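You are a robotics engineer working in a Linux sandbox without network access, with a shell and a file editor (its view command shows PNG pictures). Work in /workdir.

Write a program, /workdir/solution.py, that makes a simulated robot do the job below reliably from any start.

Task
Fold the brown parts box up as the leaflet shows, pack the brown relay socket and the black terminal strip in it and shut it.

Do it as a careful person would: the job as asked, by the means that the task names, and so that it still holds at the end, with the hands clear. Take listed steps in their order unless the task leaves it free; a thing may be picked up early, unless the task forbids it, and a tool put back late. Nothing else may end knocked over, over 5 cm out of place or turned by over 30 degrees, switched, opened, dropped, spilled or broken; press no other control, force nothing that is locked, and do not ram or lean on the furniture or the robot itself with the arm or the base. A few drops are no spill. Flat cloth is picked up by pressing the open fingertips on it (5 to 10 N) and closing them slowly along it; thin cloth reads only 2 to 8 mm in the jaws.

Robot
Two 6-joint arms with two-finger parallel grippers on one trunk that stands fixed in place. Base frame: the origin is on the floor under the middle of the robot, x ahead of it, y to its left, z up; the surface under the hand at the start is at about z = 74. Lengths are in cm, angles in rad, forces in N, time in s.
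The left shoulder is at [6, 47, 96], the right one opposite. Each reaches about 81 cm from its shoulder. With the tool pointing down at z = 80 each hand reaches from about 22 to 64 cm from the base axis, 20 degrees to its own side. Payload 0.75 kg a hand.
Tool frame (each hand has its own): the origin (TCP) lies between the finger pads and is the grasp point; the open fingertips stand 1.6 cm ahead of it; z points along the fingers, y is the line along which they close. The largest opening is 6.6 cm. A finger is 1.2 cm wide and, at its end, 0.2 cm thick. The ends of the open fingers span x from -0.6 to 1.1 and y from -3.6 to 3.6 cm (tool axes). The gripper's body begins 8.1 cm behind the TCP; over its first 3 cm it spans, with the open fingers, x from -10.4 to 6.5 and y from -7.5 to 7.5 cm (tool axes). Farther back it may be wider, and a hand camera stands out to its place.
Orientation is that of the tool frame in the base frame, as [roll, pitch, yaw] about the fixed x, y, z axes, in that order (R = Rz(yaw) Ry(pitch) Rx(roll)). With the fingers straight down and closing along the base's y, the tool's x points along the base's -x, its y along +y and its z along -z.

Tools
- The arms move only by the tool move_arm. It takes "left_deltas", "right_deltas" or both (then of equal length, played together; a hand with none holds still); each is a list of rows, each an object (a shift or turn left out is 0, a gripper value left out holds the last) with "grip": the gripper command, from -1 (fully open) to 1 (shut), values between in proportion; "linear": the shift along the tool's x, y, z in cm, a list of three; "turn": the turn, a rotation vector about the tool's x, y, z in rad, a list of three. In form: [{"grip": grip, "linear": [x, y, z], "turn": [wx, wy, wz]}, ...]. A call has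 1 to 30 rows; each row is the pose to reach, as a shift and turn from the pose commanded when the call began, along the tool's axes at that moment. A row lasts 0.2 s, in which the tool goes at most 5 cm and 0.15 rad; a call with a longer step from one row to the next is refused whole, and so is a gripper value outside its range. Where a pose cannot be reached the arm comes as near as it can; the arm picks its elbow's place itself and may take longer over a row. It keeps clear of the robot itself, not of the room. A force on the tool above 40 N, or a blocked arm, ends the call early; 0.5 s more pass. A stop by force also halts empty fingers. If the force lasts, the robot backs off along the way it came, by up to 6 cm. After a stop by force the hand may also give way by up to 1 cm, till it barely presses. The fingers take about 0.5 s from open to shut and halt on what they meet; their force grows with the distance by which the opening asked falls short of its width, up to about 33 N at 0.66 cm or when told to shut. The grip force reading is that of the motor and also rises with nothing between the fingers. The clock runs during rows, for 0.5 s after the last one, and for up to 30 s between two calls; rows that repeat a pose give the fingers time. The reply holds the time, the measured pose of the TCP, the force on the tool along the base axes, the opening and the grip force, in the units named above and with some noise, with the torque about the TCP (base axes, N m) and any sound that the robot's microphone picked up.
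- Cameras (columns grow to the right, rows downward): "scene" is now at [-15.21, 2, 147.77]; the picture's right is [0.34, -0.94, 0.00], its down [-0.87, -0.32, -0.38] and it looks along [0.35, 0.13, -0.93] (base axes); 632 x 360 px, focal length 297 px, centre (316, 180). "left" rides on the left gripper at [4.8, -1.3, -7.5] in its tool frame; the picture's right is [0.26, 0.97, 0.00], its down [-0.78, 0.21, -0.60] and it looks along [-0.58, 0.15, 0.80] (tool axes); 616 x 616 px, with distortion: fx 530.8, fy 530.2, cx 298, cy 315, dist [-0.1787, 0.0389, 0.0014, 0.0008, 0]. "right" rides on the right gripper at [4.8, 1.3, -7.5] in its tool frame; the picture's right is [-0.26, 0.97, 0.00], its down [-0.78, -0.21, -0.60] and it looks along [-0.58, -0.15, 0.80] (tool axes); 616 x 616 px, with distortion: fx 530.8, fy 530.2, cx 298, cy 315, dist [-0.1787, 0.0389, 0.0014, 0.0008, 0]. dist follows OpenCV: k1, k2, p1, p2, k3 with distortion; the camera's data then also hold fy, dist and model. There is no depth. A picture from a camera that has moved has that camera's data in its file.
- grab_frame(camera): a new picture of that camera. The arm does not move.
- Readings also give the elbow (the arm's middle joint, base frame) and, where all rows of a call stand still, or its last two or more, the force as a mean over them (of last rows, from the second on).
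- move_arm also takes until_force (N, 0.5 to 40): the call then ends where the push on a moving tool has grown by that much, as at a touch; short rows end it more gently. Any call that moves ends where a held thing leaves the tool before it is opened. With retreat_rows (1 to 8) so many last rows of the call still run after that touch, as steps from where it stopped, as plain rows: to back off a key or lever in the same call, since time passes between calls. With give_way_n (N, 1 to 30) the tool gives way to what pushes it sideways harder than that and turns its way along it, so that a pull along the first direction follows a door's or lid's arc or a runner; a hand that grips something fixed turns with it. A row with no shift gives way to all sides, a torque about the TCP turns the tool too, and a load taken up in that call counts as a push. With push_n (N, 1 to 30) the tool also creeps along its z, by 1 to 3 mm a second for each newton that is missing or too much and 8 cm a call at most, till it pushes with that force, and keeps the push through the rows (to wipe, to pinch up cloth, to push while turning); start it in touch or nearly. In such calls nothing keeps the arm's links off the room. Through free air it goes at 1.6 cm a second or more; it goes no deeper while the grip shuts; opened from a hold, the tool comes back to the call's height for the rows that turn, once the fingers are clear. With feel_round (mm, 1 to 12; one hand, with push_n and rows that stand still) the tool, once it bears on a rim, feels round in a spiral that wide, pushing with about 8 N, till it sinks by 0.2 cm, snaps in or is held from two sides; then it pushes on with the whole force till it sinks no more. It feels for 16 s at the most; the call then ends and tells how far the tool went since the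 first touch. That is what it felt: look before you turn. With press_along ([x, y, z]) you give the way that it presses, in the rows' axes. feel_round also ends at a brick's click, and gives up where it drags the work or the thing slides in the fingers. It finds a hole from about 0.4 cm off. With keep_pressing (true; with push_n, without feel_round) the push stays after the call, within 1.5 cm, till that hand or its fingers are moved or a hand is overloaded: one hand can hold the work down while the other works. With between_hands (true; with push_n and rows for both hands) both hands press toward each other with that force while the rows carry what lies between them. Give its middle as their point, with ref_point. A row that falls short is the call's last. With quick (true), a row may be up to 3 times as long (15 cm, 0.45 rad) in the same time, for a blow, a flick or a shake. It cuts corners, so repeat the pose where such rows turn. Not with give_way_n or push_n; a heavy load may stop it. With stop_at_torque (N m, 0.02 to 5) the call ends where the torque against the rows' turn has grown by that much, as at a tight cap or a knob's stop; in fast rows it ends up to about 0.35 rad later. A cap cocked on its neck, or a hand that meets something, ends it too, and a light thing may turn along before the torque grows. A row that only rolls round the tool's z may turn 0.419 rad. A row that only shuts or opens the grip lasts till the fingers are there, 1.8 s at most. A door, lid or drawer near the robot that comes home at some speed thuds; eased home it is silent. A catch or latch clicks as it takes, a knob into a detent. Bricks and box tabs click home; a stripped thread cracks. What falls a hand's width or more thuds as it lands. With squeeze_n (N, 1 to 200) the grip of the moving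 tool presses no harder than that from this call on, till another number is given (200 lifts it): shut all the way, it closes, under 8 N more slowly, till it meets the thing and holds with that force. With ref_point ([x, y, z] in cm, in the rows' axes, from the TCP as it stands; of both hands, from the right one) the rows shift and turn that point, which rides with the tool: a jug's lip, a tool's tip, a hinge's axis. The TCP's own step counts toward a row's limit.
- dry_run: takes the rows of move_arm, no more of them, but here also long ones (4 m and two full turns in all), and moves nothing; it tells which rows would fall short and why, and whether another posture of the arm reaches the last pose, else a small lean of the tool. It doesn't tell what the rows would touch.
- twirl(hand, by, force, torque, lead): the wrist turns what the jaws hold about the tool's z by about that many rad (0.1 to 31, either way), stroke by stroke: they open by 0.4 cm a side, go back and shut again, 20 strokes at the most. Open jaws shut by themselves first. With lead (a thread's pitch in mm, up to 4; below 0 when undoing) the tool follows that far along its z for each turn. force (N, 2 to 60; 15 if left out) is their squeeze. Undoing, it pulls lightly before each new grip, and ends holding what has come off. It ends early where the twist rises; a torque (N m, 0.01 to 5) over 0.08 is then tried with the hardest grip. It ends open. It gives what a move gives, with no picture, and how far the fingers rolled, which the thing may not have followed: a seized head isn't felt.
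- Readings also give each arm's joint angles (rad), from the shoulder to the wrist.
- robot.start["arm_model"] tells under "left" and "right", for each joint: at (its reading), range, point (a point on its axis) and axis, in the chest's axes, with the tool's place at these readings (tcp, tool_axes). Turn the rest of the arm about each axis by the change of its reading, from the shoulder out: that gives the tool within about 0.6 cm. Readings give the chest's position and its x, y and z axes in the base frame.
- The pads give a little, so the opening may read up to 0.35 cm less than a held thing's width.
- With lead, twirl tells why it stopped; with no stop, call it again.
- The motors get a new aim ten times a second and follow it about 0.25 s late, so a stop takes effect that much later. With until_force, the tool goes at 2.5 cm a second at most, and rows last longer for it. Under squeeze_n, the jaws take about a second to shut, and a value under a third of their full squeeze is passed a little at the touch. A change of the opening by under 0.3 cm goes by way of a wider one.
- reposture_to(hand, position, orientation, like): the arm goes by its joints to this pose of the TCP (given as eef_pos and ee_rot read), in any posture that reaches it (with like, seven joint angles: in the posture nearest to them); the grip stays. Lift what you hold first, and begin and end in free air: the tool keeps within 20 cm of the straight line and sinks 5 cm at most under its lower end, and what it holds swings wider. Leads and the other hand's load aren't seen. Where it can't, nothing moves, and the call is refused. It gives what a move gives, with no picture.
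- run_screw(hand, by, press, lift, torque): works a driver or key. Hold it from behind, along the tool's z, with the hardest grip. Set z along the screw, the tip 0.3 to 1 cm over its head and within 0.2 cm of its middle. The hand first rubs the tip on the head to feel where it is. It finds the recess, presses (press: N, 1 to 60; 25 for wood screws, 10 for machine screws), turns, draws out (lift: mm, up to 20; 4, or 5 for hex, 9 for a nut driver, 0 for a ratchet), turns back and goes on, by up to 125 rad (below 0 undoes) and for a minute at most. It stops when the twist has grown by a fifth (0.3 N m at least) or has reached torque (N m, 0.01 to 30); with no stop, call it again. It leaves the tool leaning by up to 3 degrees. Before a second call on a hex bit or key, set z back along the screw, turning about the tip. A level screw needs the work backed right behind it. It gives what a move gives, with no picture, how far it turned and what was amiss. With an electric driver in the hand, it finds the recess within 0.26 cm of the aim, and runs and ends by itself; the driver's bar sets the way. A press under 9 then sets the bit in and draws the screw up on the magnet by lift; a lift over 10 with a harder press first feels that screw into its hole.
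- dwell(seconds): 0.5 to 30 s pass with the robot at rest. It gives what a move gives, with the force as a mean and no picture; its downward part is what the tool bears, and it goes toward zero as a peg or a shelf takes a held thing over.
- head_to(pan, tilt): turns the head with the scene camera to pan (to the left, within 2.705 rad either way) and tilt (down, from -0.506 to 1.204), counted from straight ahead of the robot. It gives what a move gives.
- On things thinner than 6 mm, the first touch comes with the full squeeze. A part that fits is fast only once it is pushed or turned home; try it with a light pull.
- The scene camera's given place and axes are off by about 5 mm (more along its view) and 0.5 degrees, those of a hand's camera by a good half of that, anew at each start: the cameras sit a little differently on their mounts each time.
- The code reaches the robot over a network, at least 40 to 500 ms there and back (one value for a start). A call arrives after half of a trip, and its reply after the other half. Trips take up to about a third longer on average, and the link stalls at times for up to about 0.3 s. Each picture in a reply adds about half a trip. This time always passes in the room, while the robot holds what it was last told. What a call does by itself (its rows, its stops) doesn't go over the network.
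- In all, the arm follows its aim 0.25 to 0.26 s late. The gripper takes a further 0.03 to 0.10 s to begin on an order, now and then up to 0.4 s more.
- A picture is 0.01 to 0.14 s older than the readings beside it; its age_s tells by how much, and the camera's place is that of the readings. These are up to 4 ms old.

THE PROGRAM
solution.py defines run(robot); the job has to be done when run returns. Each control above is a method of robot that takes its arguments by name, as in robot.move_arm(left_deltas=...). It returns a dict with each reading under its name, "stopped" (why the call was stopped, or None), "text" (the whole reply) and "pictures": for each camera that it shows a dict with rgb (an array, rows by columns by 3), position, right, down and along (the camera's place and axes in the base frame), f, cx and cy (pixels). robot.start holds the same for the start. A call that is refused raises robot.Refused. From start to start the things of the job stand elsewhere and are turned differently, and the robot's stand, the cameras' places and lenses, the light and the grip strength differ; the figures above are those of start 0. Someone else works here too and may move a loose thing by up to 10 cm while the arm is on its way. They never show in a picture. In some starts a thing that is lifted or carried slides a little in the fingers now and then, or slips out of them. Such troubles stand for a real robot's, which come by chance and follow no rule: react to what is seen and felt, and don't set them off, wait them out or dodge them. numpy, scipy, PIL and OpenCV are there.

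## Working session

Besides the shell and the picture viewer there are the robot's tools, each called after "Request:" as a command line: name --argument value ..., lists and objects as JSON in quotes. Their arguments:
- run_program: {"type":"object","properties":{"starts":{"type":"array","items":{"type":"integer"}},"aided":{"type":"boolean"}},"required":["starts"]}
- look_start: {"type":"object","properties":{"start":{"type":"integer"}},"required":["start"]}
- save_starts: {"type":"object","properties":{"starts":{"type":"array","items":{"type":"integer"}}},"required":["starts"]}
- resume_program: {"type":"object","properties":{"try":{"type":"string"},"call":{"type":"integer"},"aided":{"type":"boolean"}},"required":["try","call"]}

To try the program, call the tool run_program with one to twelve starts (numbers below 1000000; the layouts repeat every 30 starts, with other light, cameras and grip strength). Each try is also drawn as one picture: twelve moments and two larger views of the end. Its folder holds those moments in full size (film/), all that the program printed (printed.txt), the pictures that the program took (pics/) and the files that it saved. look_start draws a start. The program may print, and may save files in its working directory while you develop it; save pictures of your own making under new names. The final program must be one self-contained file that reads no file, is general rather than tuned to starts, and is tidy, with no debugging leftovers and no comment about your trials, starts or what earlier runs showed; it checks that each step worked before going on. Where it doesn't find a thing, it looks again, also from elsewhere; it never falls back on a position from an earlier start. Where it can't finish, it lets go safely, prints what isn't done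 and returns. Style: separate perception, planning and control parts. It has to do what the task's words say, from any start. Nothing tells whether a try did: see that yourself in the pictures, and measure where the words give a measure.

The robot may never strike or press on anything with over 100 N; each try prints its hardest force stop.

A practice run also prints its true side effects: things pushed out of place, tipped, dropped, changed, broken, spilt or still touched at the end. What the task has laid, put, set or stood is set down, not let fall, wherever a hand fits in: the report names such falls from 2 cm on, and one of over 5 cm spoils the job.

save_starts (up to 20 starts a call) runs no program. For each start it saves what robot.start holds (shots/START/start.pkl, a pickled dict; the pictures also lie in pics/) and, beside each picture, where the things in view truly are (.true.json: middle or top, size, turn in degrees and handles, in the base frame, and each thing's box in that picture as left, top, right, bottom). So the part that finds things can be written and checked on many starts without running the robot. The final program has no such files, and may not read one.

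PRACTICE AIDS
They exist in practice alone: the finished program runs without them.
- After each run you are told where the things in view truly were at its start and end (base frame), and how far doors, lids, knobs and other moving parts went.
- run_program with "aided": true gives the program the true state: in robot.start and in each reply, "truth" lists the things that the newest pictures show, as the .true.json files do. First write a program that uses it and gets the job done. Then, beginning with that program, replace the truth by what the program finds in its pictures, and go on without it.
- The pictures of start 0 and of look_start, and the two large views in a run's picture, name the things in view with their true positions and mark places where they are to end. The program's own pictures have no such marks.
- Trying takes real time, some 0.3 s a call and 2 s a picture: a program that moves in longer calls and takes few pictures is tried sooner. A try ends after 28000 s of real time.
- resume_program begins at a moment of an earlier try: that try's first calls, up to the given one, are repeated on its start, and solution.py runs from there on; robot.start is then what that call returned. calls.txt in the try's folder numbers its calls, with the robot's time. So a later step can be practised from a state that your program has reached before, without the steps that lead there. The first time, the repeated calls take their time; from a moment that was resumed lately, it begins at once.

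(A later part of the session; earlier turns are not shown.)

```bash
cd /workdir && cat src/c_planning.py
```

```text
# ======================================================================
# Planning: the hands' waypoints for each step, from where the box and the parts are
# ======================================================================

SQUARE = 90.0          # the heading at which the box is worked on: front wall to the left
PLATFORM = 17.5        # the robot's own platform overhangs the table up to this x
REST = {'left': Way([26, 45, 100], upright([-1, 0, 0]), OPEN), 'right': Way([26, -47, 100], upright([-1, 0, 0]), OPEN)}
DRAG_SPOTS = {'left': [(u, w) for u in (16.5, 10.4) for w in (0, 4, -4)] + [(16.5, -7), (10.4, -7), (10.4, -11.5)],
              'right': [(u, w) for u in (-16, -10.4, -4) for w in (0, -5, 5)] + [(-10.4, -11.5)]}


class Places:
    """Where the box is put for each step: within both arms' reach, on the table and clear of the board."""

    def __init__(self, around):
        y = min(-19.0, around.room(19, 52) - 21.5)
        self.side = {FAR: (34.5, y), NEAR: (max(40.3, min(around.edge, 26) + 16.5), y)}
        self.front = (32.0, min(y, around.room(27, 37) - 25))
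        y = min(-10.0, around.room(19, 50) - 12)
        self.roll, self.lid = (31.0, y), (35.5, y)


def bearing(box, u, w, x_axis, lean, gap):
    """The fingertips on the flat card at (u, w), the hand leaning toward its own x."""
    return tip_at(box.at(u, w, CARD + 0.3 * abs(sin(lean))), leaned(upright(x_axis), x_axis, lean), gap)


def astride(box, panel, u, w, along, flip, gap):
    """The jaws on both sides of a panel, with the tips at (u, w) and pointing along it."""
    rot, shift = box.frames()[panel]
    z, y = rot @ unit([along[0], along[1], 0]), flip * rot[:, 2]
    return tip_at(rot @ np.array([u, w, 0]) + shift, np.column_stack([np.cross(y, z), y, z]), gap)


def lengthwise(box, lean):
    """The hand closing along the box's length, its body leaning toward the front."""
    return leaned(upright(box.W), box.U, lean)


def drawn_back(way, by):
    return way.but(-by * way.rot[:, 2], force=NONE)


def feasible(kin, way):
    """Within reach with some to spare, and with the gripper's body clear of the robot's platform."""
    body = np.array([(x, y, -8.0) for x, y in ((6.5, 0), (-11, 0), (0, 7.5), (0, -7.5))]) @ way.rot.T + way.pos
    if np.any((body[:, 0] < PLATFORM + 2) & (body[:, 2] < 87)) or np.linalg.norm(way.pos - 20 * way.rot[:, 2] - kin.shoulder) > 59:
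        return False
    q = kin.posture(way.pos, way.rot)
    return q is not None and q[1] < kin.limits[1, 1] - 0.03


def first_feasible(kin, options):
    """The first option (a list of waypoints) that the arm can follow."""
    for ways in options:
        if all(feasible(kin, way) for way in ways):
            return ways
    raise Trouble('it is out of reach')


def viewpoint(hand, target, distance, rot):
    """The waypoint at which the hand's camera looks at a target."""
    side = 1 if hand == 'right' else -1
    camera, sight = np.array([4.8, 1.3 * side, -7.5]), np.array([-0.58, -0.15 * side, 0.8])
    return Way(target - rot @ (camera + distance * sight), rot, OPEN)


def survey_ways(box, hand):
    """Viewpoints around the flat blank in postures varied enough to tell the joints' offsets apart."""
    U, W = box.U, box.W
    views = {'right': [(-14, 3, 28, -W - 0.4 * U, -U, 10), (-2, -9, 20, -U, -U, 0), (-4, 4, 24, -U, -U, 18), (0, 0, 36, -U, -U, 0),
                       (-20, -5, 24, W, U, 10), (-22, -6, 26, W, -U, 45), (-24, 2, 24, U, -U, 30), (0, 0, 33, U, -U, 30)],
             'left': [(12, 2, 22, -W, U, 20), (2, 0, 30, U, U, 22), (12, 7, 19, U, U, 0), (8, 0, 33, U, U, 0),
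                      (14, -5, 22, W, U, 18), (8, -4, 27, W, U, 45), (12, 0, 30, W - U, U, 25)]}[hand]
    return [viewpoint(hand, box.at(u, w, 0), distance, leaned(upright(x), toward, lean))
            for u, w, distance, x, toward, lean in views]


def overhead(box):
    return viewpoint('right', box.at(1, 0, 3), 31, leaned(upright(box.U), -box.U, 33))


def drag_ways(kins, box, goal):
    """A place as near to the goal as both hands can drag the flat blank, and where their fingertips start."""
    def options(hand, stop):
        for lean in (0, 20, 33):
            for u, w in DRAG_SPOTS[hand]:
                toward = unit((kins[hand].shoulder - box.at(u, w, 0)) * (1, 1, 0))
                yield [bearing(b, u, w, toward, lean, 1.0) for b in (box, stop)]

    for share in (1, 0.7, 0.4):
        stop = box.toward(goal, share)
        with suppress(Trouble):
            return stop, [first_feasible(kins[hand], options(hand, stop))[0] for hand in ('left', 'right')]
    raise Trouble('it is out of reach')


def drag_path(way, box, goal, count):
    """The rows of a hand that presses on the blank and takes it from its place to the goal."""
    spot = (way.tip() - box.origin) @ box.rot
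    tips = [box.toward(goal, share).at(*spot) for share in np.linspace(0, 1, count + 1)]
    pull = 0.45 * abs(way.force[2]) * min(1.0, np.linalg.norm(tips[-1] - tips[0]) / 0.5)
    rows = [way.but(b - tips[0], force=way.force + pull * unit(b - a + 1e-9)) for a, b in zip(tips, tips[1:])]
    return [way.but(force=rows[0].force)] + rows + [rows[-1], rows[-1].but(force=way.force)]


def side_grips(kin, box, goal):
    """The right hand astride the raised far side: at the box's place and at the goal."""
    def grip(b, lean):
        return astride(b.folded({('side', FAR): 93}), ('side', FAR), -2, -12.4, (sin(lean), cos(lean)), 1, 3)

    return first_feasible(kin, ([grip(box, lean), grip(goal, lean)] for lean in (0, 18, 32)))


def wall_grips(kin, box, goal):
    """The left hand astride the finished front wall: at the box's place and at the goal."""
    def grip(b, w, lean):
        return tip_at(b.at(7.33, w, 2.5), leaned(upright(b.W), b.W, lean), 3)

    return first_feasible(kin, ([grip(box, w, lean), grip(goal, w, lean)] for w, lean in ((1.5, 15), (3, 25), (3, 35))))


def ledge(box, u, z, w=3):
    """The backs of the left hand's shut fingers toward the top of the front wall."""
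    return tip_at(box.at(u, w, z), lengthwise(box, 56), 0)


class SidePlan:
    """A side is first prised off the table, then pushed up and far enough over to stay upright."""

    U = -4.0

    def __init__(self, box, side):
        self.box, self.side, self.out = box, side, side * box.W
        self.crease = box.at(self.U, 9.15 * side, 0)
        self.rot = leaned(leaned(upright(-box.U), -box.U, 30), self.out, 4)

    def straddle(self, tilt):
        """One fingertip on the table just outside the edge, the other on the card at the crease."""
        return tip_at(self.crease + 5.93 * self.out, leaned(upright(-self.box.U), self.out, tilt), OPEN, self.out)

    def prise(self, way, pivot, angles):
        return [way.but(force=-19 * UP).turned(pivot, turn(np.cross(self.out, UP), a)) for a in angles]

    def hold(self, kin):
        box = self.box
        return first_feasible(kin, ([bearing(box, u, -0.5 - 1.5 * self.side, turn(UP, 15) @ box.U, lean, 4.5)]
                                    for u, lean in ((5.5, 40), (6.5, 44), (9, 44), (11, 44))))[0]

    def at(self, r, z, force=NONE):
        return tip_at(self.crease + r * self.out + z * UP, self.rot, OPEN, self.out, force)

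    def across(self, angle):
        return -sin(angle) * self.out + cos(angle) * UP

    def under_edge(self, angle):
        return self.at(5.55 * cos(angle), max(0, 5.55 * sin(angle) - 1.1), 3 * self.across(angle) - 2 * self.out)

    def on_face(self, angle):
        return self.at(4.6 * cos(angle) + 0.15 * sin(angle), 4.6 * sin(angle) + 0.15 - 0.15 * cos(angle), 3 * self.across(angle))

    def rise(self):
        return [self.at(5.4, 0.4), *map(self.under_edge, range(20, 80, 8)), *map(self.on_face, range(85, 136, 10))]

    def angle(self, way):
        """The side's angle, by the place of the fingertip that pushes it."""
        tip = way.tip(self.out) - self.crease
        return math.degrees(math.atan2(tip[2] - 0.15, tip @ self.out)) + 2

    def further(self, angle, force):
        return self.on_face(angle).but(force=-force * (cos(28) * UP + sin(28) * self.out))

    def leave(self):
        return [self.on_face(a).but(force=NONE) for a in range(140, 89, -15)] + [self.at(3, 5), self.at(3.5, 8)]


class EarPlan:
    """An ear is pinched lightly, swung far past square and brought back to it."""

    LEAST, TOP = -22, 157      # the range through which the wrist rolls along

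    def __init__(self, box, side, end):
        self.box, self.side, self.end, self.name = box, side, end, ('ear', side, end)
        self.begin = box.folds[self.name]

    def at(self, angle, gap, inward=0.0):
        side, end = self.side, self.end
        lean = 24 if (side, end) == (NEAR, FRONT) else 0
        place, roll = (astride(self.box.folded({('side', side): 91, self.name: a}), self.name, 11.6 * end, 12.7 * side,
                               (end * sin(lean), -side * cos(lean)), -end, gap) for a in (angle, max(angle, self.LEAST)))
        return tip_at(place.tip() - inward * side * self.box.W, roll.rot, gap)

    def swing(self):
        begin = max(self.begin, self.LEAST)
        angles = np.linspace(begin, self.TOP, math.ceil((self.TOP - begin) / 7) + 1)
        return [self.at(a, 0.33, np.interp(a, (60, 110), (0.2, 0.6)) * (a > begin)) for a in angles]

    def leave(self):
        last = self.at(90, 1.6).but(0.65 * self.end * self.box.U)
        return [self.at(self.TOP - 10, 1.0, 0.6), *[self.at(a, 1.6, 0.4) for a in np.linspace(self.TOP - 17, 100, 6)],
                last, last, last.but(gap=3), last.but(6 * UP, 3)]


class FrontPlan:
    """The front wall is raised by its free end; then the inner wall is rolled over the ears and pressed home."""

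    W = 1.0

    def __init__(self, box):
        self.box, self.curled = box, box.folds['top'] + box.folds['inner'] > 60

    def tilted(self, way):
        """A grip on the far side, after rolling the box about its near crease so that its front edge lifts."""
        return way.turned(self.box.at(0, 8.5, 0), turn(self.box.U, -13))

    def under(self, angle, r=9.7):
        box = self.box.folded({'front': angle, 'top': 0, 'inner': 0})
        lean, gap = np.interp(angle, (40, 80), (45, 31)), np.interp(angle, (20, 45), (OPEN, 3.0))
        return tip_at(box.point('front', 7.65 + r, 0, -0.15), lengthwise(box, lean), gap, box.U)

    def push(self, front, top, inner, r, lean, gap=None):
        """The inner fingertip on the inner wall; the outer one backs the front wall unless gap is given."""
        box = self.box
        tip = box.folded({'front': front, 'top': top, 'inner': inner}).point('inner', 13.8 + r, self.W, -CARD / 2)
        if gap is None:
            gap = min(6.5, (7.9 - (tip - box.origin) @ box.U) / cos(lean))
        return tip_at(tip, lengthwise(box, lean), gap, -box.U)

    def backing(self, front):
        """The outer fingertip on the front wall, the inner one above an inner wall that is curled already."""
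        tip = self.box.folded({'front': front}).point('front', 7.65 + 4.5, self.W, -CARD / 2)
        return tip_at(tip, lengthwise(self.box, 63), 6.5, self.box.U)

    def approach(self):
        folds = self.box.folds
        if self.curled:
            return drawn_back(self.backing(folds['front'] - 12), 5)
        return self.push(folds['front'], folds['top'], folds['inner'], 4.0, 30, 6.5).but(2.2 * self.box.U)

    def raise_wall(self):
        folds = self.box.folds
        if self.curled:
            return [self.backing(a) for a in np.linspace(folds['front'] - 12, 88, 7)]
        path = [(60, 2, 1, 4.0, 30), (75, 3, 2, 3.5, 30), (86, 6, 4, 2.7, 30), (89, 20, 8, 2.4, 30), (89, 35, 12, 2.5, 31),
                (89, 48, 16, 2.9, 32)]
        return [self.push(a, max(t, min(folds['top'], 48)), max(i, min(folds['inner'], 16)), r, lean, 6.5)
                for a, t, i, r, lean in path if a > min(folds['front'], 80)] + [self.push(88, 55, 20, 3.3, 32, 6)]

    def roll(self):
        return [self.push(90, *pose) for pose in ((60, 22, 3.5, 32), (75, 28, 3.8, 25), (85, 35, 4, 17), (90, 45, 4.2, 9),
                                                  (90, 55, 4.4, 3), (90, 65, 4.5, 0))]

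    def pinch(self, gap, z, lean=0, force=NONE):
        """The jaws astride the double wall, the outer fingertip on the front wall at height z."""
        return tip_at(self.box.at(7.85, self.W, z), lengthwise(self.box, lean), gap, self.box.U, force)

    def flat_on_top(self, w):
        return tip_at(self.box.at(5.3, w, 6.5), lengthwise(self.box, 80), OPEN, -UP)


class LidPlan:
    """The back wall and the lid are raised by the flap; then the wings and the flap are swung in."""

    def __init__(self, box):
        self.box = box

    def tilted(self, way):
        """A grip on the front wall, after tipping the box forward so that the flap lifts."""
        return way.turned(self.box.at(7.8, 0, 0), turn(self.box.W, 8))

    def under(self, back, gap):
        box = self.box.folded({'back': back, 'lid': 0, 'flap': 0})
        return tip_at(box.point('flap', -29.3, -2.5, -0.15), lengthwise(box, -58), gap, -UP)

    def on_flap(self, gap, **folds):
        return astride(self.box.folded({'lid': 0, 'flap': 0} | folds), 'flap', -29.3, -2.5, (1, 0), 1, gap)

    def over(self, lid, lean, gap):
        box = self.box.folded({'back': 91, 'lid': lid, 'flap': 0})
        return tip_at(box.point('flap', -29.3, -2.5, -0.2), lengthwise(box, lean), gap, -box.U)

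    def raise_back(self):
        return ([self.under(a, np.interp(a, (8, 32), (OPEN, 1.2))) for a in range(8, 33, 6)]
                + [self.on_flap(1.2, back=a) for a in range(38, 91, 7)]
                + [self.over(*pose) for pose in ((12, 0, 1.5), (24, 0, 2.2), (36, 0, 2.8), (48, -4, 3.3), (58, -8, 3.6))])

    def leave_back(self):
        last = self.on_flap(5, back=45, lid=30)
        return [self.over(40, -4, 3.3), self.on_flap(4, back=65, lid=32), last, drawn_back(last, 6)]

    def wing(self, side, angle, gap):
        name = ('wing', side)
        return astride(self.box.folded({name: angle}), name, -24.0, 12.1 * side, (cos(28), -side * sin(28)), -side, gap)

    def flap(self, angle, gap):
        """On the flap; the lid sinks as it is swung, to keep the hand within reach."""
        folds = self.box.folds
        back = np.interp(angle, (folds['flap'] + 20, max(90, folds['flap'] + 40)), (folds['back'], 55 - folds['lid']))
        return self.on_flap(gap, back=back, lid=folds['lid'], flap=angle)


class ShutPlan:
    """The right hand raises the back wall and lowers the lid while the left one steers the flap in."""

    def __init__(self, box):
        self.box = box

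    def ease_side(self, force):
        """From inside, the fingertips bend the far side outward so that its wing will pass."""
        box = self.box
        inside = tip_at(box.at(3, -6.3, 4.2), lengthwise(box, -8), 0)
        push = inside.but(-2 * box.W, force=-force * box.W)
        return [inside.but(18 * UP), inside, inside.but(-1.2 * box.W), *[push] * 4, inside, inside.but(18 * UP)]

    def behind(self, back, lid, lean, gap, r=4.5):
        tip = self.box.folded({'back': back, 'lid': lid}).point('lid', -13.2 - r, 0, -0.2)
        return tip_at(tip, lengthwise(self.box, -lean), gap, self.box.U)

    def approach(self):
        start = self.behind(self.box.folds['back'], self.box.folds['lid'], 74, 0.5, 4.8)
        return [start.but(-14 * self.box.U + 12 * UP), start.but(-12 * self.box.U + UP), start.but(-1.5 * self.box.U), start]

    @staticmethod
    def span(lid):
        """The lean and opening at which one fingertip is on the lid, at radius r, and one on the upright back wall."""
        r = np.interp(lid, (35, 75), (4.6, 5.7))
        down, behind = 1.7 + r * cos(lid) + 0.2 * sin(lid), r * sin(lid) + 0.2 - 0.2 * cos(lid)
        return math.degrees(math.atan2(down, behind)), math.hypot(down, behind), r

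    def cradle(self, lid, down=0, forward=0):
        return self.behind(90, lid, *self.span(lid)).but(force=-down * UP + forward * self.box.U)

    def raise_back(self):
        back, lid = self.box.folds['back'], self.box.folds['lid']
        return [self.behind(a, lid, min(lean, self.span(lid)[0] + 90 - a), gap)
                for a, lean, gap in ((45, 74, 1.5), (58, 72, 3), (70, 72, 4.5), (85, 70, 5.9))
                if a > min(back, 80)] + [self.cradle(lid + 3, 1, 2)]

    def lower_lid(self):
        path = ((38, 1, 2), (44, 1, 2), (50, 2, 2), (56, 2, 2), (61, 2, 1))
        return [self.cradle(*pose) for pose in path if pose[0] > min(self.box.folds['lid'] + 3, 60)]

    def horn(self, lid, flap, push):
        """The left hand's shut fingers against the flap's edge, their backs upright like a shoehorn."""
        box = self.box
        edge = box.folded({'back': 90, 'lid': lid, 'flap': flap}).point('flap', -32.15, 0, -0.15)
        tip = np.r_[edge[:2], max(edge[2] - 1.8, TABLE + 6.2)]
        return tip_at(tip, lengthwise(box, 25), 0).but(0.2 * box.U, force=-push * box.U)

    def bend_flap(self):
        """Both hands' waypoints: the lid is held while the flap is pushed in over the front wall."""
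        return ([self.horn(61, a, np.interp(a, (62, 87), (0, 3))) for a in np.linspace(62, 103, 8)],
                [self.cradle(61, force, min(3, force)) for force in np.linspace(2, 4.5, 8)])

    def guide_flap(self, push):
        """Both hands' waypoints: the flap slides down the shoehorn."""
        return ([self.horn(65, 105, push), self.horn(70, 104, push), self.horn(70, 102, push)],
                [self.cradle(66, 6, 3), self.cradle(72, 7, 3), self.cradle(77, 7, 3)])


class PackPlan:
    """A part is taken across two sides that have room beside them and set down at w in the box."""

    def __init__(self, kin, box, part, others, w):
        def crowding(grip):
            tips = [grip.tip(side * grip.rot[:, 1]) for side in (1, -1)]
            return max([0] + [5 - np.linalg.norm((tip - other.foot)[:2]) for tip in tips for other in others])

        options = []
        for lean, off in ((22, 70), (30, 70), (37, 60), (18, 115)):
            for quarter in (0, 2, 1, 3):
                toward = turn(UP, part.heading + 90 * quarter)[:, 0]
                if toward @ unit((kin.shoulder - part.foot) * (1, 1, 0)) > cos(off):
                    gap = min(OPEN, part.size[1 - quarter % 2] + 2.4)
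                    grip = tip_at(part.foot + 0.55 * UP, leaned(upright(toward), toward, lean), gap)
                    height = CARD + 0.6 + 2.7 * sin(abs(lean - 26))
                    options += [[grip.but(6 * UP), grip, tip_at(box.at(u, w, height), leaned(upright(box.U), box.U, 26), 0)]
                                for u in (0.3, 1.0)]
        _, self.grip, self.drop = first_feasible(kin, sorted(options, key=lambda ways: round(crowding(ways[1]))))
        self.box = box

    def carry(self):
        """Waypoints that keep low, and rise only to pass the front wall."""
        low = self.drop.but(15 * self.box.U + 4.2 * UP)
        return low, [self.drop.but(12 * self.box.U + 6.6 * UP), self.drop.but(2.5 * self.box.U + 6.6 * UP), self.drop.but(3 * UP)]


def viewpoints_over(kin, spot):
    """Viewpoints for the left camera that show a spot clear of the fingers, steepest first."""
    ways = []
    for swing, lean, distance in ((0, -20, 22), (40, -20, 22), (0, -8, 24), (40, -8, 24), (0, 5, 26), (130, -25, 26), (-130, -25, 26)):
        x_axis = turn(UP, swing) @ unit((kin.shoulder - spot) * (1, 1, 0))
        ways.append(viewpoint('left', spot - 2.5 * x_axis, distance, leaned(upright(x_axis), x_axis, lean)))
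    return [way for way in ways if way.tip()[2] > TABLE + 8 and feasible(kin, way)]


def search_spots(box):
    """A round for the left camera: over the box and the table beside it."""
    return [box.at(u, w, 1) for u, w in ((0, 0), (18, 0), (20, -13), (33, -13), (33, 0), (46, 0), (46, -13))]
```

```bash
cd /workdir && cat src/a_base.py src/d_control.py
```

```text
import math
import re
from contextlib import suppress
from functools import partial
from itertools import chain

import cv2
import numpy as np
from scipy.spatial.transform import Rotation

# ======================================================================
# Geometry (cm, N, s; angles of folds and leans in degrees)
# ======================================================================

UP = np.array([0.0, 0.0, 1.0])
NONE = np.zeros(3)
TABLE = 74.0
CARD = 0.3
OPEN = 6.6


def unit(v):
    v = np.asarray(v, float)
    return v / np.linalg.norm(v)


def sin(deg):
    return math.sin(math.radians(deg))


def cos(deg):
    return math.cos(math.radians(deg))


def wrap(deg, period=360.0):
    return (deg + period / 2) % period - period / 2


def rodrigues(axis, rad):
    x, y, z = axis
    c, s = math.cos(rad), math.sin(rad)
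    k = 1 - c
    return np.array([[c + x * x * k, x * y * k - z * s, x * z * k + y * s],
                     [y * x * k + z * s, c + y * y * k, y * z * k - x * s],
                     [z * x * k - y * s, z * y * k + x * s, c + z * z * k]])


def turn(axis, deg):
    return rodrigues(axis, math.radians(deg))


def exp_rot(v):
    angle = math.sqrt(v[0] ** 2 + v[1] ** 2 + v[2] ** 2)
    return rodrigues(np.asarray(v) / angle, angle) if angle > 1e-14 else np.eye(3)


def log_rot(rot):
    return Rotation.from_matrix(rot).as_rotvec()


def nearest_rot(matrix):
    u, _, v = np.linalg.svd(matrix)
    return u @ v


def upright(x_axis):
    """Tool orientation with the fingers straight down and the tool's x along x_axis."""
    x = unit([x_axis[0], x_axis[1], 0.0])
    return np.column_stack([x, np.cross(-UP, x), -UP])


def leaned(rot, toward, deg):
    """rot with the gripper's body leaned by deg toward a horizontal direction."""
    return turn(unit(np.cross(UP, toward)), deg) @ rot


def _panels():
    """The blank: name -> (parent, point on the crease, outward direction, outline).

    Its frame lies in the middle of the base: u points to the front wall, w = z x u.
    """
    def strip(u0, w0, u1, w1):
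        return [(u0, -w0), (u1, -w1), (u1, w1), (u0, w0)]

    panels = {
        'base': (None, None, None, strip(-7.7, 9.15, 7.65, 9.15)),
        'front': ('base', (7.65, 0), (1, 0), strip(7.65, 9.25, 13.15, 9.25)),
        'top': ('front', (13.15, 0), (1, 0), strip(13.15, 9.1, 13.8, 9.0)),
        'inner': ('top', (13.8, 0), (1, 0), strip(13.8, 8.88, 19.25, 8.62)),
        'back': ('base', (-7.7, 0), (-1, 0), strip(-7.7, 9.25, -13.2, 9.25)),
        'lid': ('back', (-13.2, 0), (-1, 0), strip(-13.2, 8.6, -27.4, 8.6)),
        'flap': ('lid', (-27.4, 0), (-1, 0), strip(-27.4, 8.3, -32.15, 7.05)),
    }
    ear = [(7.3, 9.5), (13.33, 9.5), (13.33, 13.5), (11.3, 14.48), (7.3, 14.48)]
    wing = [(-13.68, 8.6), (-14.27, 10.12), (-15.3, 11.3), (-16.9, 12.46), (-18.92, 13.41),
            (-24.95, 13.42), (-26.8, 8.6)]
    for s in (1, -1):
        panels['side', s] = ('base', (0, 9.15 * s), (0, s),
                             [(-7.3, 9.15 * s), (7.3, 9.15 * s), (7.3, 14.68 * s), (-7.3, 14.68 * s)])
        panels['wing', s] = ('lid', (0, 8.6 * s), (0, s), [(u, w * s) for u, w in wing])
        for e in (1, -1):
            panels['ear', s, e] = (('side', s), (7.3 * e, 0), (e, 0), [(u * e, w * s) for u, w in ear])
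    return panels


PANELS = _panels()
NEAR, FAR = 1, -1      # sign of w
FRONT, BACK = 1, -1    # sign of u


class Box:
    """Where the box lies and how far each crease is folded."""

    def __init__(self, x, y, heading, folds=None):
        self.x, self.y, self.heading = float(x), float(y), float(heading)
        self.folds = dict(folds) if folds else {name: 0.0 for name in PANELS if name != 'base'}
        self.rot = turn(UP, self.heading)
        self.U, self.W = self.rot[:, 0], self.rot[:, 1]
        self.origin = np.array([self.x, self.y, TABLE])

    def placed(self, x, y, heading):
        return Box(x, y, heading, self.folds)

    def toward(self, goal, share):
        origin = self.origin + share * (goal.origin - self.origin)
        return self.placed(origin[0], origin[1], self.heading + share * wrap(goal.heading - self.heading))

    def folded(self, folds):
        return Box(self.x, self.y, self.heading, {**self.folds, **folds})

    def at(self, u, w, z):
        return self.origin + self.rot @ np.array([u, w, z], float)

    def frames(self):
        """For each panel (rot, shift) from flat coordinates (z = 0 in mid card) to the base frame."""
        frames = {'base': (self.rot, self.origin + CARD / 2 * UP)}
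        for name, (parent, point, out, _) in PANELS.items():
            if parent:
                rot, shift = frames[parent]
                fold = turn((out[1], -out[0], 0), self.folds[name])
                pivot = np.array([point[0], point[1], 0.0])
                frames[name] = (rot @ fold, shift + rot @ (pivot - fold @ pivot))
        return frames

    def point(self, panel, u, w, z=0.0):
        rot, shift = self.frames()[panel]
        return rot @ np.array([u, w, z], float) + shift

    def holds(self, point):
        u, w, _ = (point - self.origin) @ self.rot
        return abs(u) < 7.5 and abs(w) < 9

    def corners(self):
        return [np.array([(u, w, 0) for u, w in PANELS[name][3]]) @ rot.T + shift
                for name, (rot, shift) in self.frames().items()]


class Part:
    """A part that stands on a level; its size is along its heading and across it."""

    def __init__(self, centre, level, heading, size):
        self.foot, self.heading, self.size = np.array([centre[0], centre[1], level], float), heading, size


JOINTS = [0, 1, 3, 4, 5, 6]


class Kinematics:
    """An arm's chain, in terms of its joint readings; offsets say how far the true angles differ."""

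    def __init__(self, model, offsets=0.0):
        chest = np.array([0, 0, 96.0])
        self.model = model
        self.home = np.array(model['at'])[JOINTS] - offsets
        self.limits = np.array(model['range'])[JOINTS]
        self.points = np.array(model['point'])[JOINTS] + chest
        self.axes = np.array([unit(model['axis'][j]) for j in JOINTS])
        self.tcp = np.array(model['tcp']) + chest
        self.tool = nearest_rot(np.array(model['tool_axes']).T)
        self.shoulder = self.points[1]

    def chain(self, q):
        """TCP, tool orientation, and the joints' axes and places."""
        rot, shift, axes, points = np.eye(3), np.zeros(3), [], []
        for axis, point, angle in zip(self.axes, self.points, q - self.home):
            axes.append(rot @ axis)
            points.append(rot @ point + shift)
            step = rodrigues(axis, angle)
            shift = shift + rot @ (point - step @ point)
            rot = rot @ step
        return rot @ self.tcp + shift, rot @ self.tool, np.array(axes), np.array(points)

    def forward(self, q):
        pos, rot, axes, points = self.chain(q)
        return pos, rot, np.vstack([np.cross(axes, pos - points).T, axes.T])

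    def weight(self, q):
        """The torque (N m) of the arm's own weight at each joint."""
        tcp, _, axes, points = self.chain(q)
        torque = np.zeros(6)
        for last, mass, middle in ((1, 0.8, (points[1] + points[2]) / 2), (2, 0.9, (points[2] + points[4]) / 2),
                                   (5, 0.9, 0.6 * points[4] + 0.4 * tcp)):
            torque[:last + 1] += 0.098 * mass * np.sum(np.cross(middle - points, -UP) * axes, axis=1)[:last + 1]
        return torque

    def inverse(self, pos, rot, q):
        """Joint angles near q for a pose, and whether they reach it."""
        q = np.array(q, float)
        weight = np.array([1, 1, 1, 20, 20, 20.0])
        for _ in range(40):
            p, r, jac = self.forward(q)
            error = np.r_[pos - p, log_rot(rot @ r.T)] * weight
            if np.linalg.norm(error) < 2e-3:
                break
            jac = jac * weight[:, None]
            step = np.linalg.solve(jac.T @ jac + 0.3 * np.eye(6), jac.T @ error)
            q = np.clip(q + step * min(1, 0.4 / np.abs(step).max()), *self.limits.T)
        return q, np.linalg.norm(error) < 0.05 and q[2] > 0.15

    def posture(self, pos, rot):
        """The plainest joint angles for a pose (wrist least twisted), or None if it is out of reach."""
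        reach = pos - 20 * rot[:, 2] - self.shoulder
        rest = self.tcp - self.shoulder
        swing = math.atan2(reach[1], reach[0]) - math.atan2(rest[1], rest[0])
        found = []
        for twist, roll in ((0, 0), (0, 2.2), (0, -2.2), (1.3, -1.3), (-1.3, 1.3)):
            q, reached = self.inverse(pos, rot, [self.home[0] + swing * self.axes[0][2], 0.6, 1.7, twist, 0.7, roll])
            if reached:
                found.append(q)
                if abs(q[3]) < 1.6 and abs(q[5]) < 2.7:
                    break
        return min(found, key=lambda q: abs(q[3]) + 3 * max(0, abs(q[5]) - 2.7), default=None)


class Trouble(Exception):
    """A step did not go as it should."""


class Way:
    """A waypoint: TCP pose, opening, and the force that the fingertips are to exert there."""

    def __init__(self, pos, rot, gap, force=NONE):
        self.pos, self.rot, self.gap, self.force = np.asarray(pos, float), rot, gap, force

    def but(self, shift=NONE, gap=None, force=None):
        return Way(self.pos + shift, self.rot, self.gap if gap is None else gap,
                   self.force if force is None else force)

    def tip(self, toward=None):
        return self.pos + tip_offset(self.rot, self.gap, toward)

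    def turned(self, pivot, rot):
        return Way(pivot + rot @ (self.pos - pivot), rot @ self.rot, self.gap, self.force)


def tip_offset(rot, gap, toward=None):
    """From the TCP to the tip of the finger on the side `toward` (None: midway between the tips)."""
    side = 0.0 if toward is None else np.sign(rot[:, 1] @ toward)
    return rot @ np.array([0.27, side * gap / 2, 1.6])


def tip_at(point, rot, gap, toward=None, force=NONE):
    return Way(point - tip_offset(rot, gap, toward), rot, gap, force)


def distance(a, b):
    """The shift (cm) and the turn (rad) between two waypoints."""
    return np.linalg.norm(b.pos - a.pos), np.linalg.norm(log_rot(a.rot.T @ b.rot))


def between(a, b, count):
    """count even steps from waypoint a to b."""
    spin = log_rot(a.rot.T @ b.rot)
    return [Way(a.pos + t * (b.pos - a.pos), a.rot @ exp_rot(t * spin), a.gap + t * (b.gap - a.gap),
                a.force + t * (b.force - a.force)) for t in np.arange(1, count + 1) / count]


def interpolate(start, ways, step):
    rows = []
    for way in ways:
        shift, spin = distance(start, way)
        need = max(shift / step, spin / 0.125, abs(way.gap - start.gap) / 2.2, np.linalg.norm(way.force - start.force) / 10)
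        rows += between(start, way, max(1, math.ceil(need - 1e-6)))
        start = way
    return rows


# ======================================================================
# Control
# ======================================================================

class Arm:
    """One arm. Its commands lead the wanted pose by the joints' sag and friction and by the wanted force."""

    STIFFNESS = np.array([85, 220, 220, 25, 55, 10]) * 100.0       # N cm / rad
    SAG = np.array([0, 2.5, 2.3, 10, 7.5, 0]) * 1e-3               # rad per N m of the arm's weight
    FRICTION = np.array([4.5, 4, 9.5, 2.5, 2.5, 6]) * 1e-3         # rad
    LOAD_FRICTION = np.array([0, 1.15, 0, 2, 1.2, 0]) * 1e-3       # rad per N m
    BLOCKED = 0.9                                                  # cm of lag that friction alone does not explain

    def __init__(self, body, name):
        self.body, self.name = body, name
        self.nominal = self.kin = Kinematics(body.reading['arm_model'][name])
        self.way = Way(NONE, np.eye(3), OPEN)
        self.q, self.command = None, None
        self.lead, self.trim = np.zeros(6), np.zeros(6)

    def read(self, key):
        return self.body.reading[f'{self.name}_{key}']

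    def measured_joints(self):
        rot = Rotation.from_euler('xyz', self.read('ee_rot')).as_matrix()
        return self.nominal.inverse(np.array(self.read('eef_pos')), rot, np.array(self.read('joint angles'))[JOINTS])[0]

    def measured(self):
        return Way(*self.kin.forward(self.measured_joints())[:2], self.read('finger_gap'))

    def sync(self):
        """Command the present pose outright, so that the rows that follow have a known origin; False if that was stopped."""
        self.q = self.measured_joints()
        self.way = self.measured().but(gap=self.way.gap)
        self.lead, self.trim = np.zeros(6), np.zeros(6)
        pos, rot, _ = self.nominal.forward(self.q - self.SAG * self.kin.weight(self.q))
        self.command = Way(pos, rot, self.way.gap)
        try:
            self.body.note(self.body.robot.reposture_to(
                hand=self.name, position=pos.tolist(), orientation=Rotation.from_matrix(rot).as_euler('xyz').tolist(),
                like=self.read('joint angles')))
            return not self.body.reading['stopped']
        except self.body.robot.Refused:
            self.command = Way(*self.nominal.forward(self.q)[:2], self.way.gap)
            return True

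    def calibrate(self, offsets):
        self.kin = Kinematics(self.nominal.model, offsets)
        self.way = Way(*self.kin.forward(self.q)[:2], self.way.gap, self.way.force)

    def solve(self, rows):
        """Joint angles along rows, or None if one of them is out of reach."""
        q, path = self.q, []
        for way in rows:
            q, reached = self.kin.inverse(way.pos, way.rot, q)
            if not reached:
                return None
            path.append(q)
        return path

    def dead_band(self, weight):
        return self.FRICTION + self.LOAD_FRICTION * np.abs(weight)

    def aim(self, way, q):
        """The pose to command so that the joints come to q and the fingertips exert the way's force."""
        weight = self.kin.weight(q)
        band = self.dead_band(weight)
        self.lead = np.clip(self.lead + 3 * (q - self.q), -band, band)
        self.trim = self.trim * np.exp(-np.abs(q - self.q) / 0.15)
        self.way, self.q = way, q
        jac = self.kin.forward(q)[2]
        torque = jac[:3].T @ way.force + jac[3:].T @ np.cross(1.6 * way.rot[:, 2], way.force)
        aim = q + self.lead + self.trim - self.SAG * weight + torque / self.STIFFNESS
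        return Way(*self.nominal.forward(np.clip(aim, *self.kin.limits.T))[:2], way.gap)

    def deltas(self, aims):
        pos, rot = self.command.pos, self.command.rot
        self.command = aims[-1]
        return [{'grip': float(np.clip(1 - 2 * aim.gap / OPEN, -1, 1)), 'linear': (rot.T @ (aim.pos - pos)).tolist(),
                 'turn': log_rot(rot.T @ aim.rot).tolist()} for aim in aims]

    def go(self, *ways, step=3.5, rest=0, **options):
        rows = interpolate(self.way, ways, step)
        self.body.play({self: rows + rows[-1:] * rest}, **options)

    def route(self, way):
        """Rows to a far pose, along a straight line in joint space."""
        goal = self.kin.posture(way.pos, way.rot)
        if goal is None:
            raise Trouble(f'the {self.name} hand cannot reach')
        fine = [self.kin.forward(q)[:2] for q in np.linspace(self.q, goal, 21)]
        pace = max(max(np.linalg.norm(b[0] - a[0]) / 3.8, np.linalg.norm(log_rot(a[1].T @ b[1])) / 0.135)
                   for a, b in zip(fine, fine[1:]))
        count = max(1, math.ceil(20 * max(pace, np.abs(goal - self.q).max() / 20 / 0.25)))
        return [Way(*self.kin.forward(q)[:2], way.gap) for q in np.linspace(self.q, goal, count + 1)[1:]]

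    def travel(self, way, *then, step=3.5):
        self.body.play({self: self.route(way) + interpolate(way, then, step)})

    def lag(self):
        return np.linalg.norm(self.measured().pos - self.way.pos)

    def settle(self, tolerance=0.15):
        """Take out what the joints' friction has left of the way."""
        for _ in range(3):
            if not tolerance < self.lag() < self.BLOCKED:
                return
            miss = self.q - self.measured_joints()
            miss[np.abs(miss) < 0.001] = 0
            edge = 0.8 * self.dead_band(self.kin.weight(self.q)) * np.sign(miss)
            stuck = (edge - self.lead) * miss > 0
            self.trim += np.where(stuck, 0.5, 1) * miss
            self.lead = np.where(stuck, edge, self.lead)
            self.go(self.way)

    def press(self, way, force, **options):
        """Come down on what lies at way and bear on it with that force."""
        touch = way.but(-0.15 * UP, force=NONE)
        self.go(touch, touch, way.but(force=-force * UP), step=0.5, rest=1, **options)
        for _ in range(8):
            height, borne = self.measured().pos[2] - self.way.pos[2], self.read('wrist_force')[2] > 0.3 * force
            if abs(height) > 0.15 or not borne:
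                self.go(self.way.but(shift=(height if borne else min(height, -0.3)) * UP))
            if borne and height > -0.04 * force:
                return
        raise Trouble(f'the {self.name} hand found nothing to press on')

    def lift(self, by=9):
        self.go(self.way.but(0.6 * UP, force=NONE), self.way.but(by * UP, force=NONE))


class Body:
    """The robot with both arms; plays rows and keeps the last readings."""

    def __init__(self, robot):
        self.robot, self.reading, self.clicks = robot, robot.start, 0
        self.left, self.right = Arm(self, 'left'), Arm(self, 'right')
        self.sync()

    def note(self, reply):
        self.reading = reply
        self.clicks += reply['text'].count('click')

    def sync(self):
        for _ in range(3):
            if all([self.left.sync(), self.right.sync()]):
                return

    def play(self, rows, patient=True, **options):
        """Play rows for one hand or both. They go on where card has left the jaws or, once, the other hand was jolted."""
        count = max(len(r) for r in rows.values())
        rows = {arm: r + r[-1:] * (count - len(r)) for arm, r in rows.items()}
        joints = {arm: arm.solve(r) for arm, r in rows.items()}
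        for arm in rows:
            if joints[arm] is None:
                raise Trouble(f'the {arm.name} hand cannot reach')
        aims, source = {arm: [arm.command] for arm in rows}, []
        for k in range(count):
            goal = {arm: arm.aim(rows[arm][k], joints[arm][k]) for arm in rows}
            steps = np.array([distance(aims[arm][-1], goal[arm]) for arm in rows]) / (4.9, 0.147)
            parts = max(1, math.ceil(steps.max()))
            source += [k] * parts
            for arm in rows:
                aims[arm] += between(aims[arm][-1], goal[arm], parts)
        for k in range(0, len(source), 30):
            deltas = {f'{arm.name}_deltas': arm.deltas(aims[arm][k + 1:k + 31]) for arm in rows}
            try:
                self.note(self.robot.move_arm(**deltas, **options))
                stopped, text = self.reading['stopped'], self.reading['text']
            except self.robot.Refused as refusal:
                stopped = text = str(refusal)
            if stopped or 'out of reach' in text:
                idle = {arm: arm.way for arm in (self.left, self.right) if arm not in rows}
                self.sync()
                for arm, way in idle.items():
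                    arm.go(way)
                row = stopped and re.search(r'row (\d+)', stopped)
                jolt = row and patient and any(f'{arm.name} hand' in stopped for arm in idle)
                if jolt or row and 'left the tool' in stopped:
                    done = source[min(len(source) - 1, k + int(row.group(1)))]
                    rest = {arm: interpolate(arm.way, r[done:], 3.8) for arm, r in rows.items()}
                    return self.play(rest, patient=patient and not jolt, **options)
                raise Trouble(f'a move ended early: {stopped or "out of reach"}')

    def both(self, left, right, step=3.5, **options):
        self.play({self.left: interpolate(self.left.way, left, step),
                   self.right: interpolate(self.right.way, right, step)}, **options)

    def travel(self, left, right):
        self.play({self.left: self.left.route(left), self.right: self.right.route(right)})

    def wait(self, seconds):
        self.note(self.robot.dwell(seconds=seconds))
```

```bash
cd /workdir && grep -h "fold_wing" runs/06[13]_start*/log.txt | grep "wF" | cut -c1-140; cat dev/st.py
```

```text
#281 t616 fold_wing (35.5-0.24,-9.6-0.25,87-0.8) ba-1+35 li24-3 fl-19+9 wF91-1
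#277 t606 fold_wing (35.6-0.09,-9.5-0.39,90-2.2) ba0+34 li23-3 fl-21+13 wF92+1
#286 t615 fold_wing (35.3+0.07,-9.4-0.41,89-1.1) ba46-14 li24-1 fl-22+5 wF92-0
#266 t617 fold_wing (35.3+0.42,-12.2-0.17,90-0.4) ba3+28 li22+0 fl-21+6 wF93-2
#265 t573 fold_wing (35.0+0.47,-9.9+0.37,90-0.6) ba3+29 li23+0 fl-20+6 wF92-2
#273 t576 fold_wing (36.0+0.05,-9.8+0.04,91-0.4) ba38-4 li25-2 fl-21+9 wF93+1
#287 t668 fold_wing (35.5-0.17,-9.8-0.02,89-0.8) ba-1+35 li22-3 fl-21+13 wF92-2
#358 t715 fold_wing (34.9+0.77,-9.8+0.15,89-0.7) ba31+2 li24-2 fl-22+11 wF92-2
#259 t580 fold_wing (36.0-0.75,-9.6-0.44,88-0.6) ba33+1 li26-1 fl-21+4 wF92-1
#293 t598 fold_wing (35.2+0.31,-10.1+0.30,88-0.5) ba30+2 li22-4 fl-21+12 wF92-2
#313 t632 fold_wing (35.9+0.11,-9.3-0.03,92-1.0) ba0+30 li23+0 fl-21+5 wF92-1
#258 t553 fold_wing (35.2+0.33,-10.2+0.16,89-0.5) ba32-1 li24+1 fl-22+3 wF92-1
#266 t683 fold_wing (35.2+0.52,-10.2+0.21,89-0.5) ba-0+33 li25+1 fl-21+9 wF93+3
#266 t609 fold_wing (35.7-0.03,-9.6-0.09,89+0.2) ba-1+36 li24-2 fl-20+2 wF86+4
#271 t655 fold_wing (35.4+0.46,-12.1-0.13,91-0.7) ba-0+32 li23+1 fl-21+0 wF93-0
#271 t580 fold_wing (35.7-0.29,-9.8+0.22,89-0.4) ba33+2 li23-3 fl-22+8 wF92-1
#281 t591 fold_wing (35.6-0.09,-9.5-0.06,88-0.9) ba46-11 li26-3 fl-16+6 wF93-1
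#282 t595 fold_wing (36.2-0.46,-9.7+0.06,90-0.7) ba33+3 li23-4 fl-20+7 wF92+1
#282 t601 fold_wing (35.8+0.01,-9.9-0.03,90-0.8) ba33+2 li24-3 fl-20+9 wF93+3
#280 t593 fold_wing (34.7+0.91,-10.0+0.18,90-0.9) ba46-12 li24-3 fl-21+8 wF92+1
#292 t642 fold_wing (36.0-0.33,-9.4-0.43,89-1.2) ba0+34 li24-0 fl-21+7 wF84+5
#289 t631 fold_wing (36.2-0.28,-9.6+0.01,91-0.6) ba0+39 li27-6 fl-21+12 wF86+1
#285 t686 fold_wing (35.4-0.09,-9.8+0.01,90-1.5) ba34+1 li24-2 fl-21+6 wF92-0
#286 t689 fold_wing (35.6-0.16,-10.0+0.07,88+0.1) ba33+1 li22-2 fl-21+6 wF92-2
# load a saved job state offline:  from st import *; job=ls('051_start9',5)
import pickle,base64,io,sys,glob,json,os
import numpy as np
_src=''.join(open(f).read() for f in sorted(glob.glob('/workdir/src/*.py')))+open('/workdir/dev/harness.py').read()
exec(_src,globals()); print=_print
def ls(run,i):
    global RESUME
    RESUME=base64.b64encode(open(f'/workdir/runs/{run}/state_{i}.pkl','rb').read())
    class R: start={}; Refused=Exception
    return load_state(R())[0]
def records(run):
    out=[]
    with open(f'/workdir/runs/{run}/log.pkl','rb') as f:
        while True:
            try: out.append(pickle.load(f))
            except EOFError: return out
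def picture(run,n,cam):
    from PIL import Image
    f=glob.glob(f'/workdir/runs/{run}/pics/*{n:03d}_{cam}.png')[0]; j=json.load(open(f[:-4]+'.json')); return j,np.array(Image.open(f).convert('RGB'))
def view_of(run,rec,job):
    "rebuild the View of a 'look' record"
    from PIL import Image
    fs=sorted(glob.glob(f'/workdir/runs/{run}/pics/*_{rec["cam"]}.png'),key=lambda x:int(os.path.basename(x).split('_')[0]))
    ns=[r['n'] for r in records(run) if r['kind']=='look' and r['cam']==rec['cam']]; f=fs[1+ns.index(rec['n'])]
    pic=json.load(open(f[:-4]+'.json')); pic['rgb']=np.array(Image.open(f).convert('RGB'))
    e=Eyes(); e.errors=rec['errors']; e.gains=rec['gains']
    if rec['cam']=='scene': return e.view('scene',pic)
    return e.view(rec['cam'],pic,getattr(job,rec['cam']).nominal,rec['joints'],rec['gap'])
def montage(ims,n=3,tags=None):
    ims=[np.ascontiguousarray(np.clip(i,0,255).astype(np.uint8)) for i in ims]
    for im,t in zip(ims,tags or []): cv2.putText(im,str(t),(4,16),0,0.5,(255,0,0),1)
    while len(ims)%n: ims.append(ims[0]*0)
    cv2.imwrite('/workdir/tmp/s.png',np.vstack([np.hstack(ims[i:i+n]) for i in range(0,len(ims),n)])[...,::-1])
def pic_of(run,n):
    "picture taken by grab_frame call n"
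    from PIL import Image
    grabs=[int(l.split()[0]) for l in open(f'/workdir/runs/{run}/calls.txt') if l.strip().endswith('grab_frame')]
    fs=sorted([f for f in glob.glob(f'/workdir/runs/{run}/pics/*.png') if not os.path.basename(f).startswith('000_')],key=lambda x:int(os.path.basename(x).split('_')[0]))
    assert len(fs)==len(grabs),(len(fs),len(grabs)); f=fs[grabs.index(n)]
    pic=json.load(open(f[:-4]+'.json')); pic['rgb']=np.array(Image.open(f).convert('RGB')); return pic
def crop(run,n,point,hw=(45,60),k=5):
    pic=pic_of(run,n); c=View('scene',pic,np.ones(3,np.float32)).project(np.array([point],float))[0].astype(int)
    im=(255*(pic['rgb']/255.)**0.6)[c[1]-hw[0]:c[1]+hw[0],c[0]-hw[1]:c[0]+hw[1]]
    return cv2.resize(im,None,fx=k,fy=k,interpolation=cv2.INTER_CUBIC)
```

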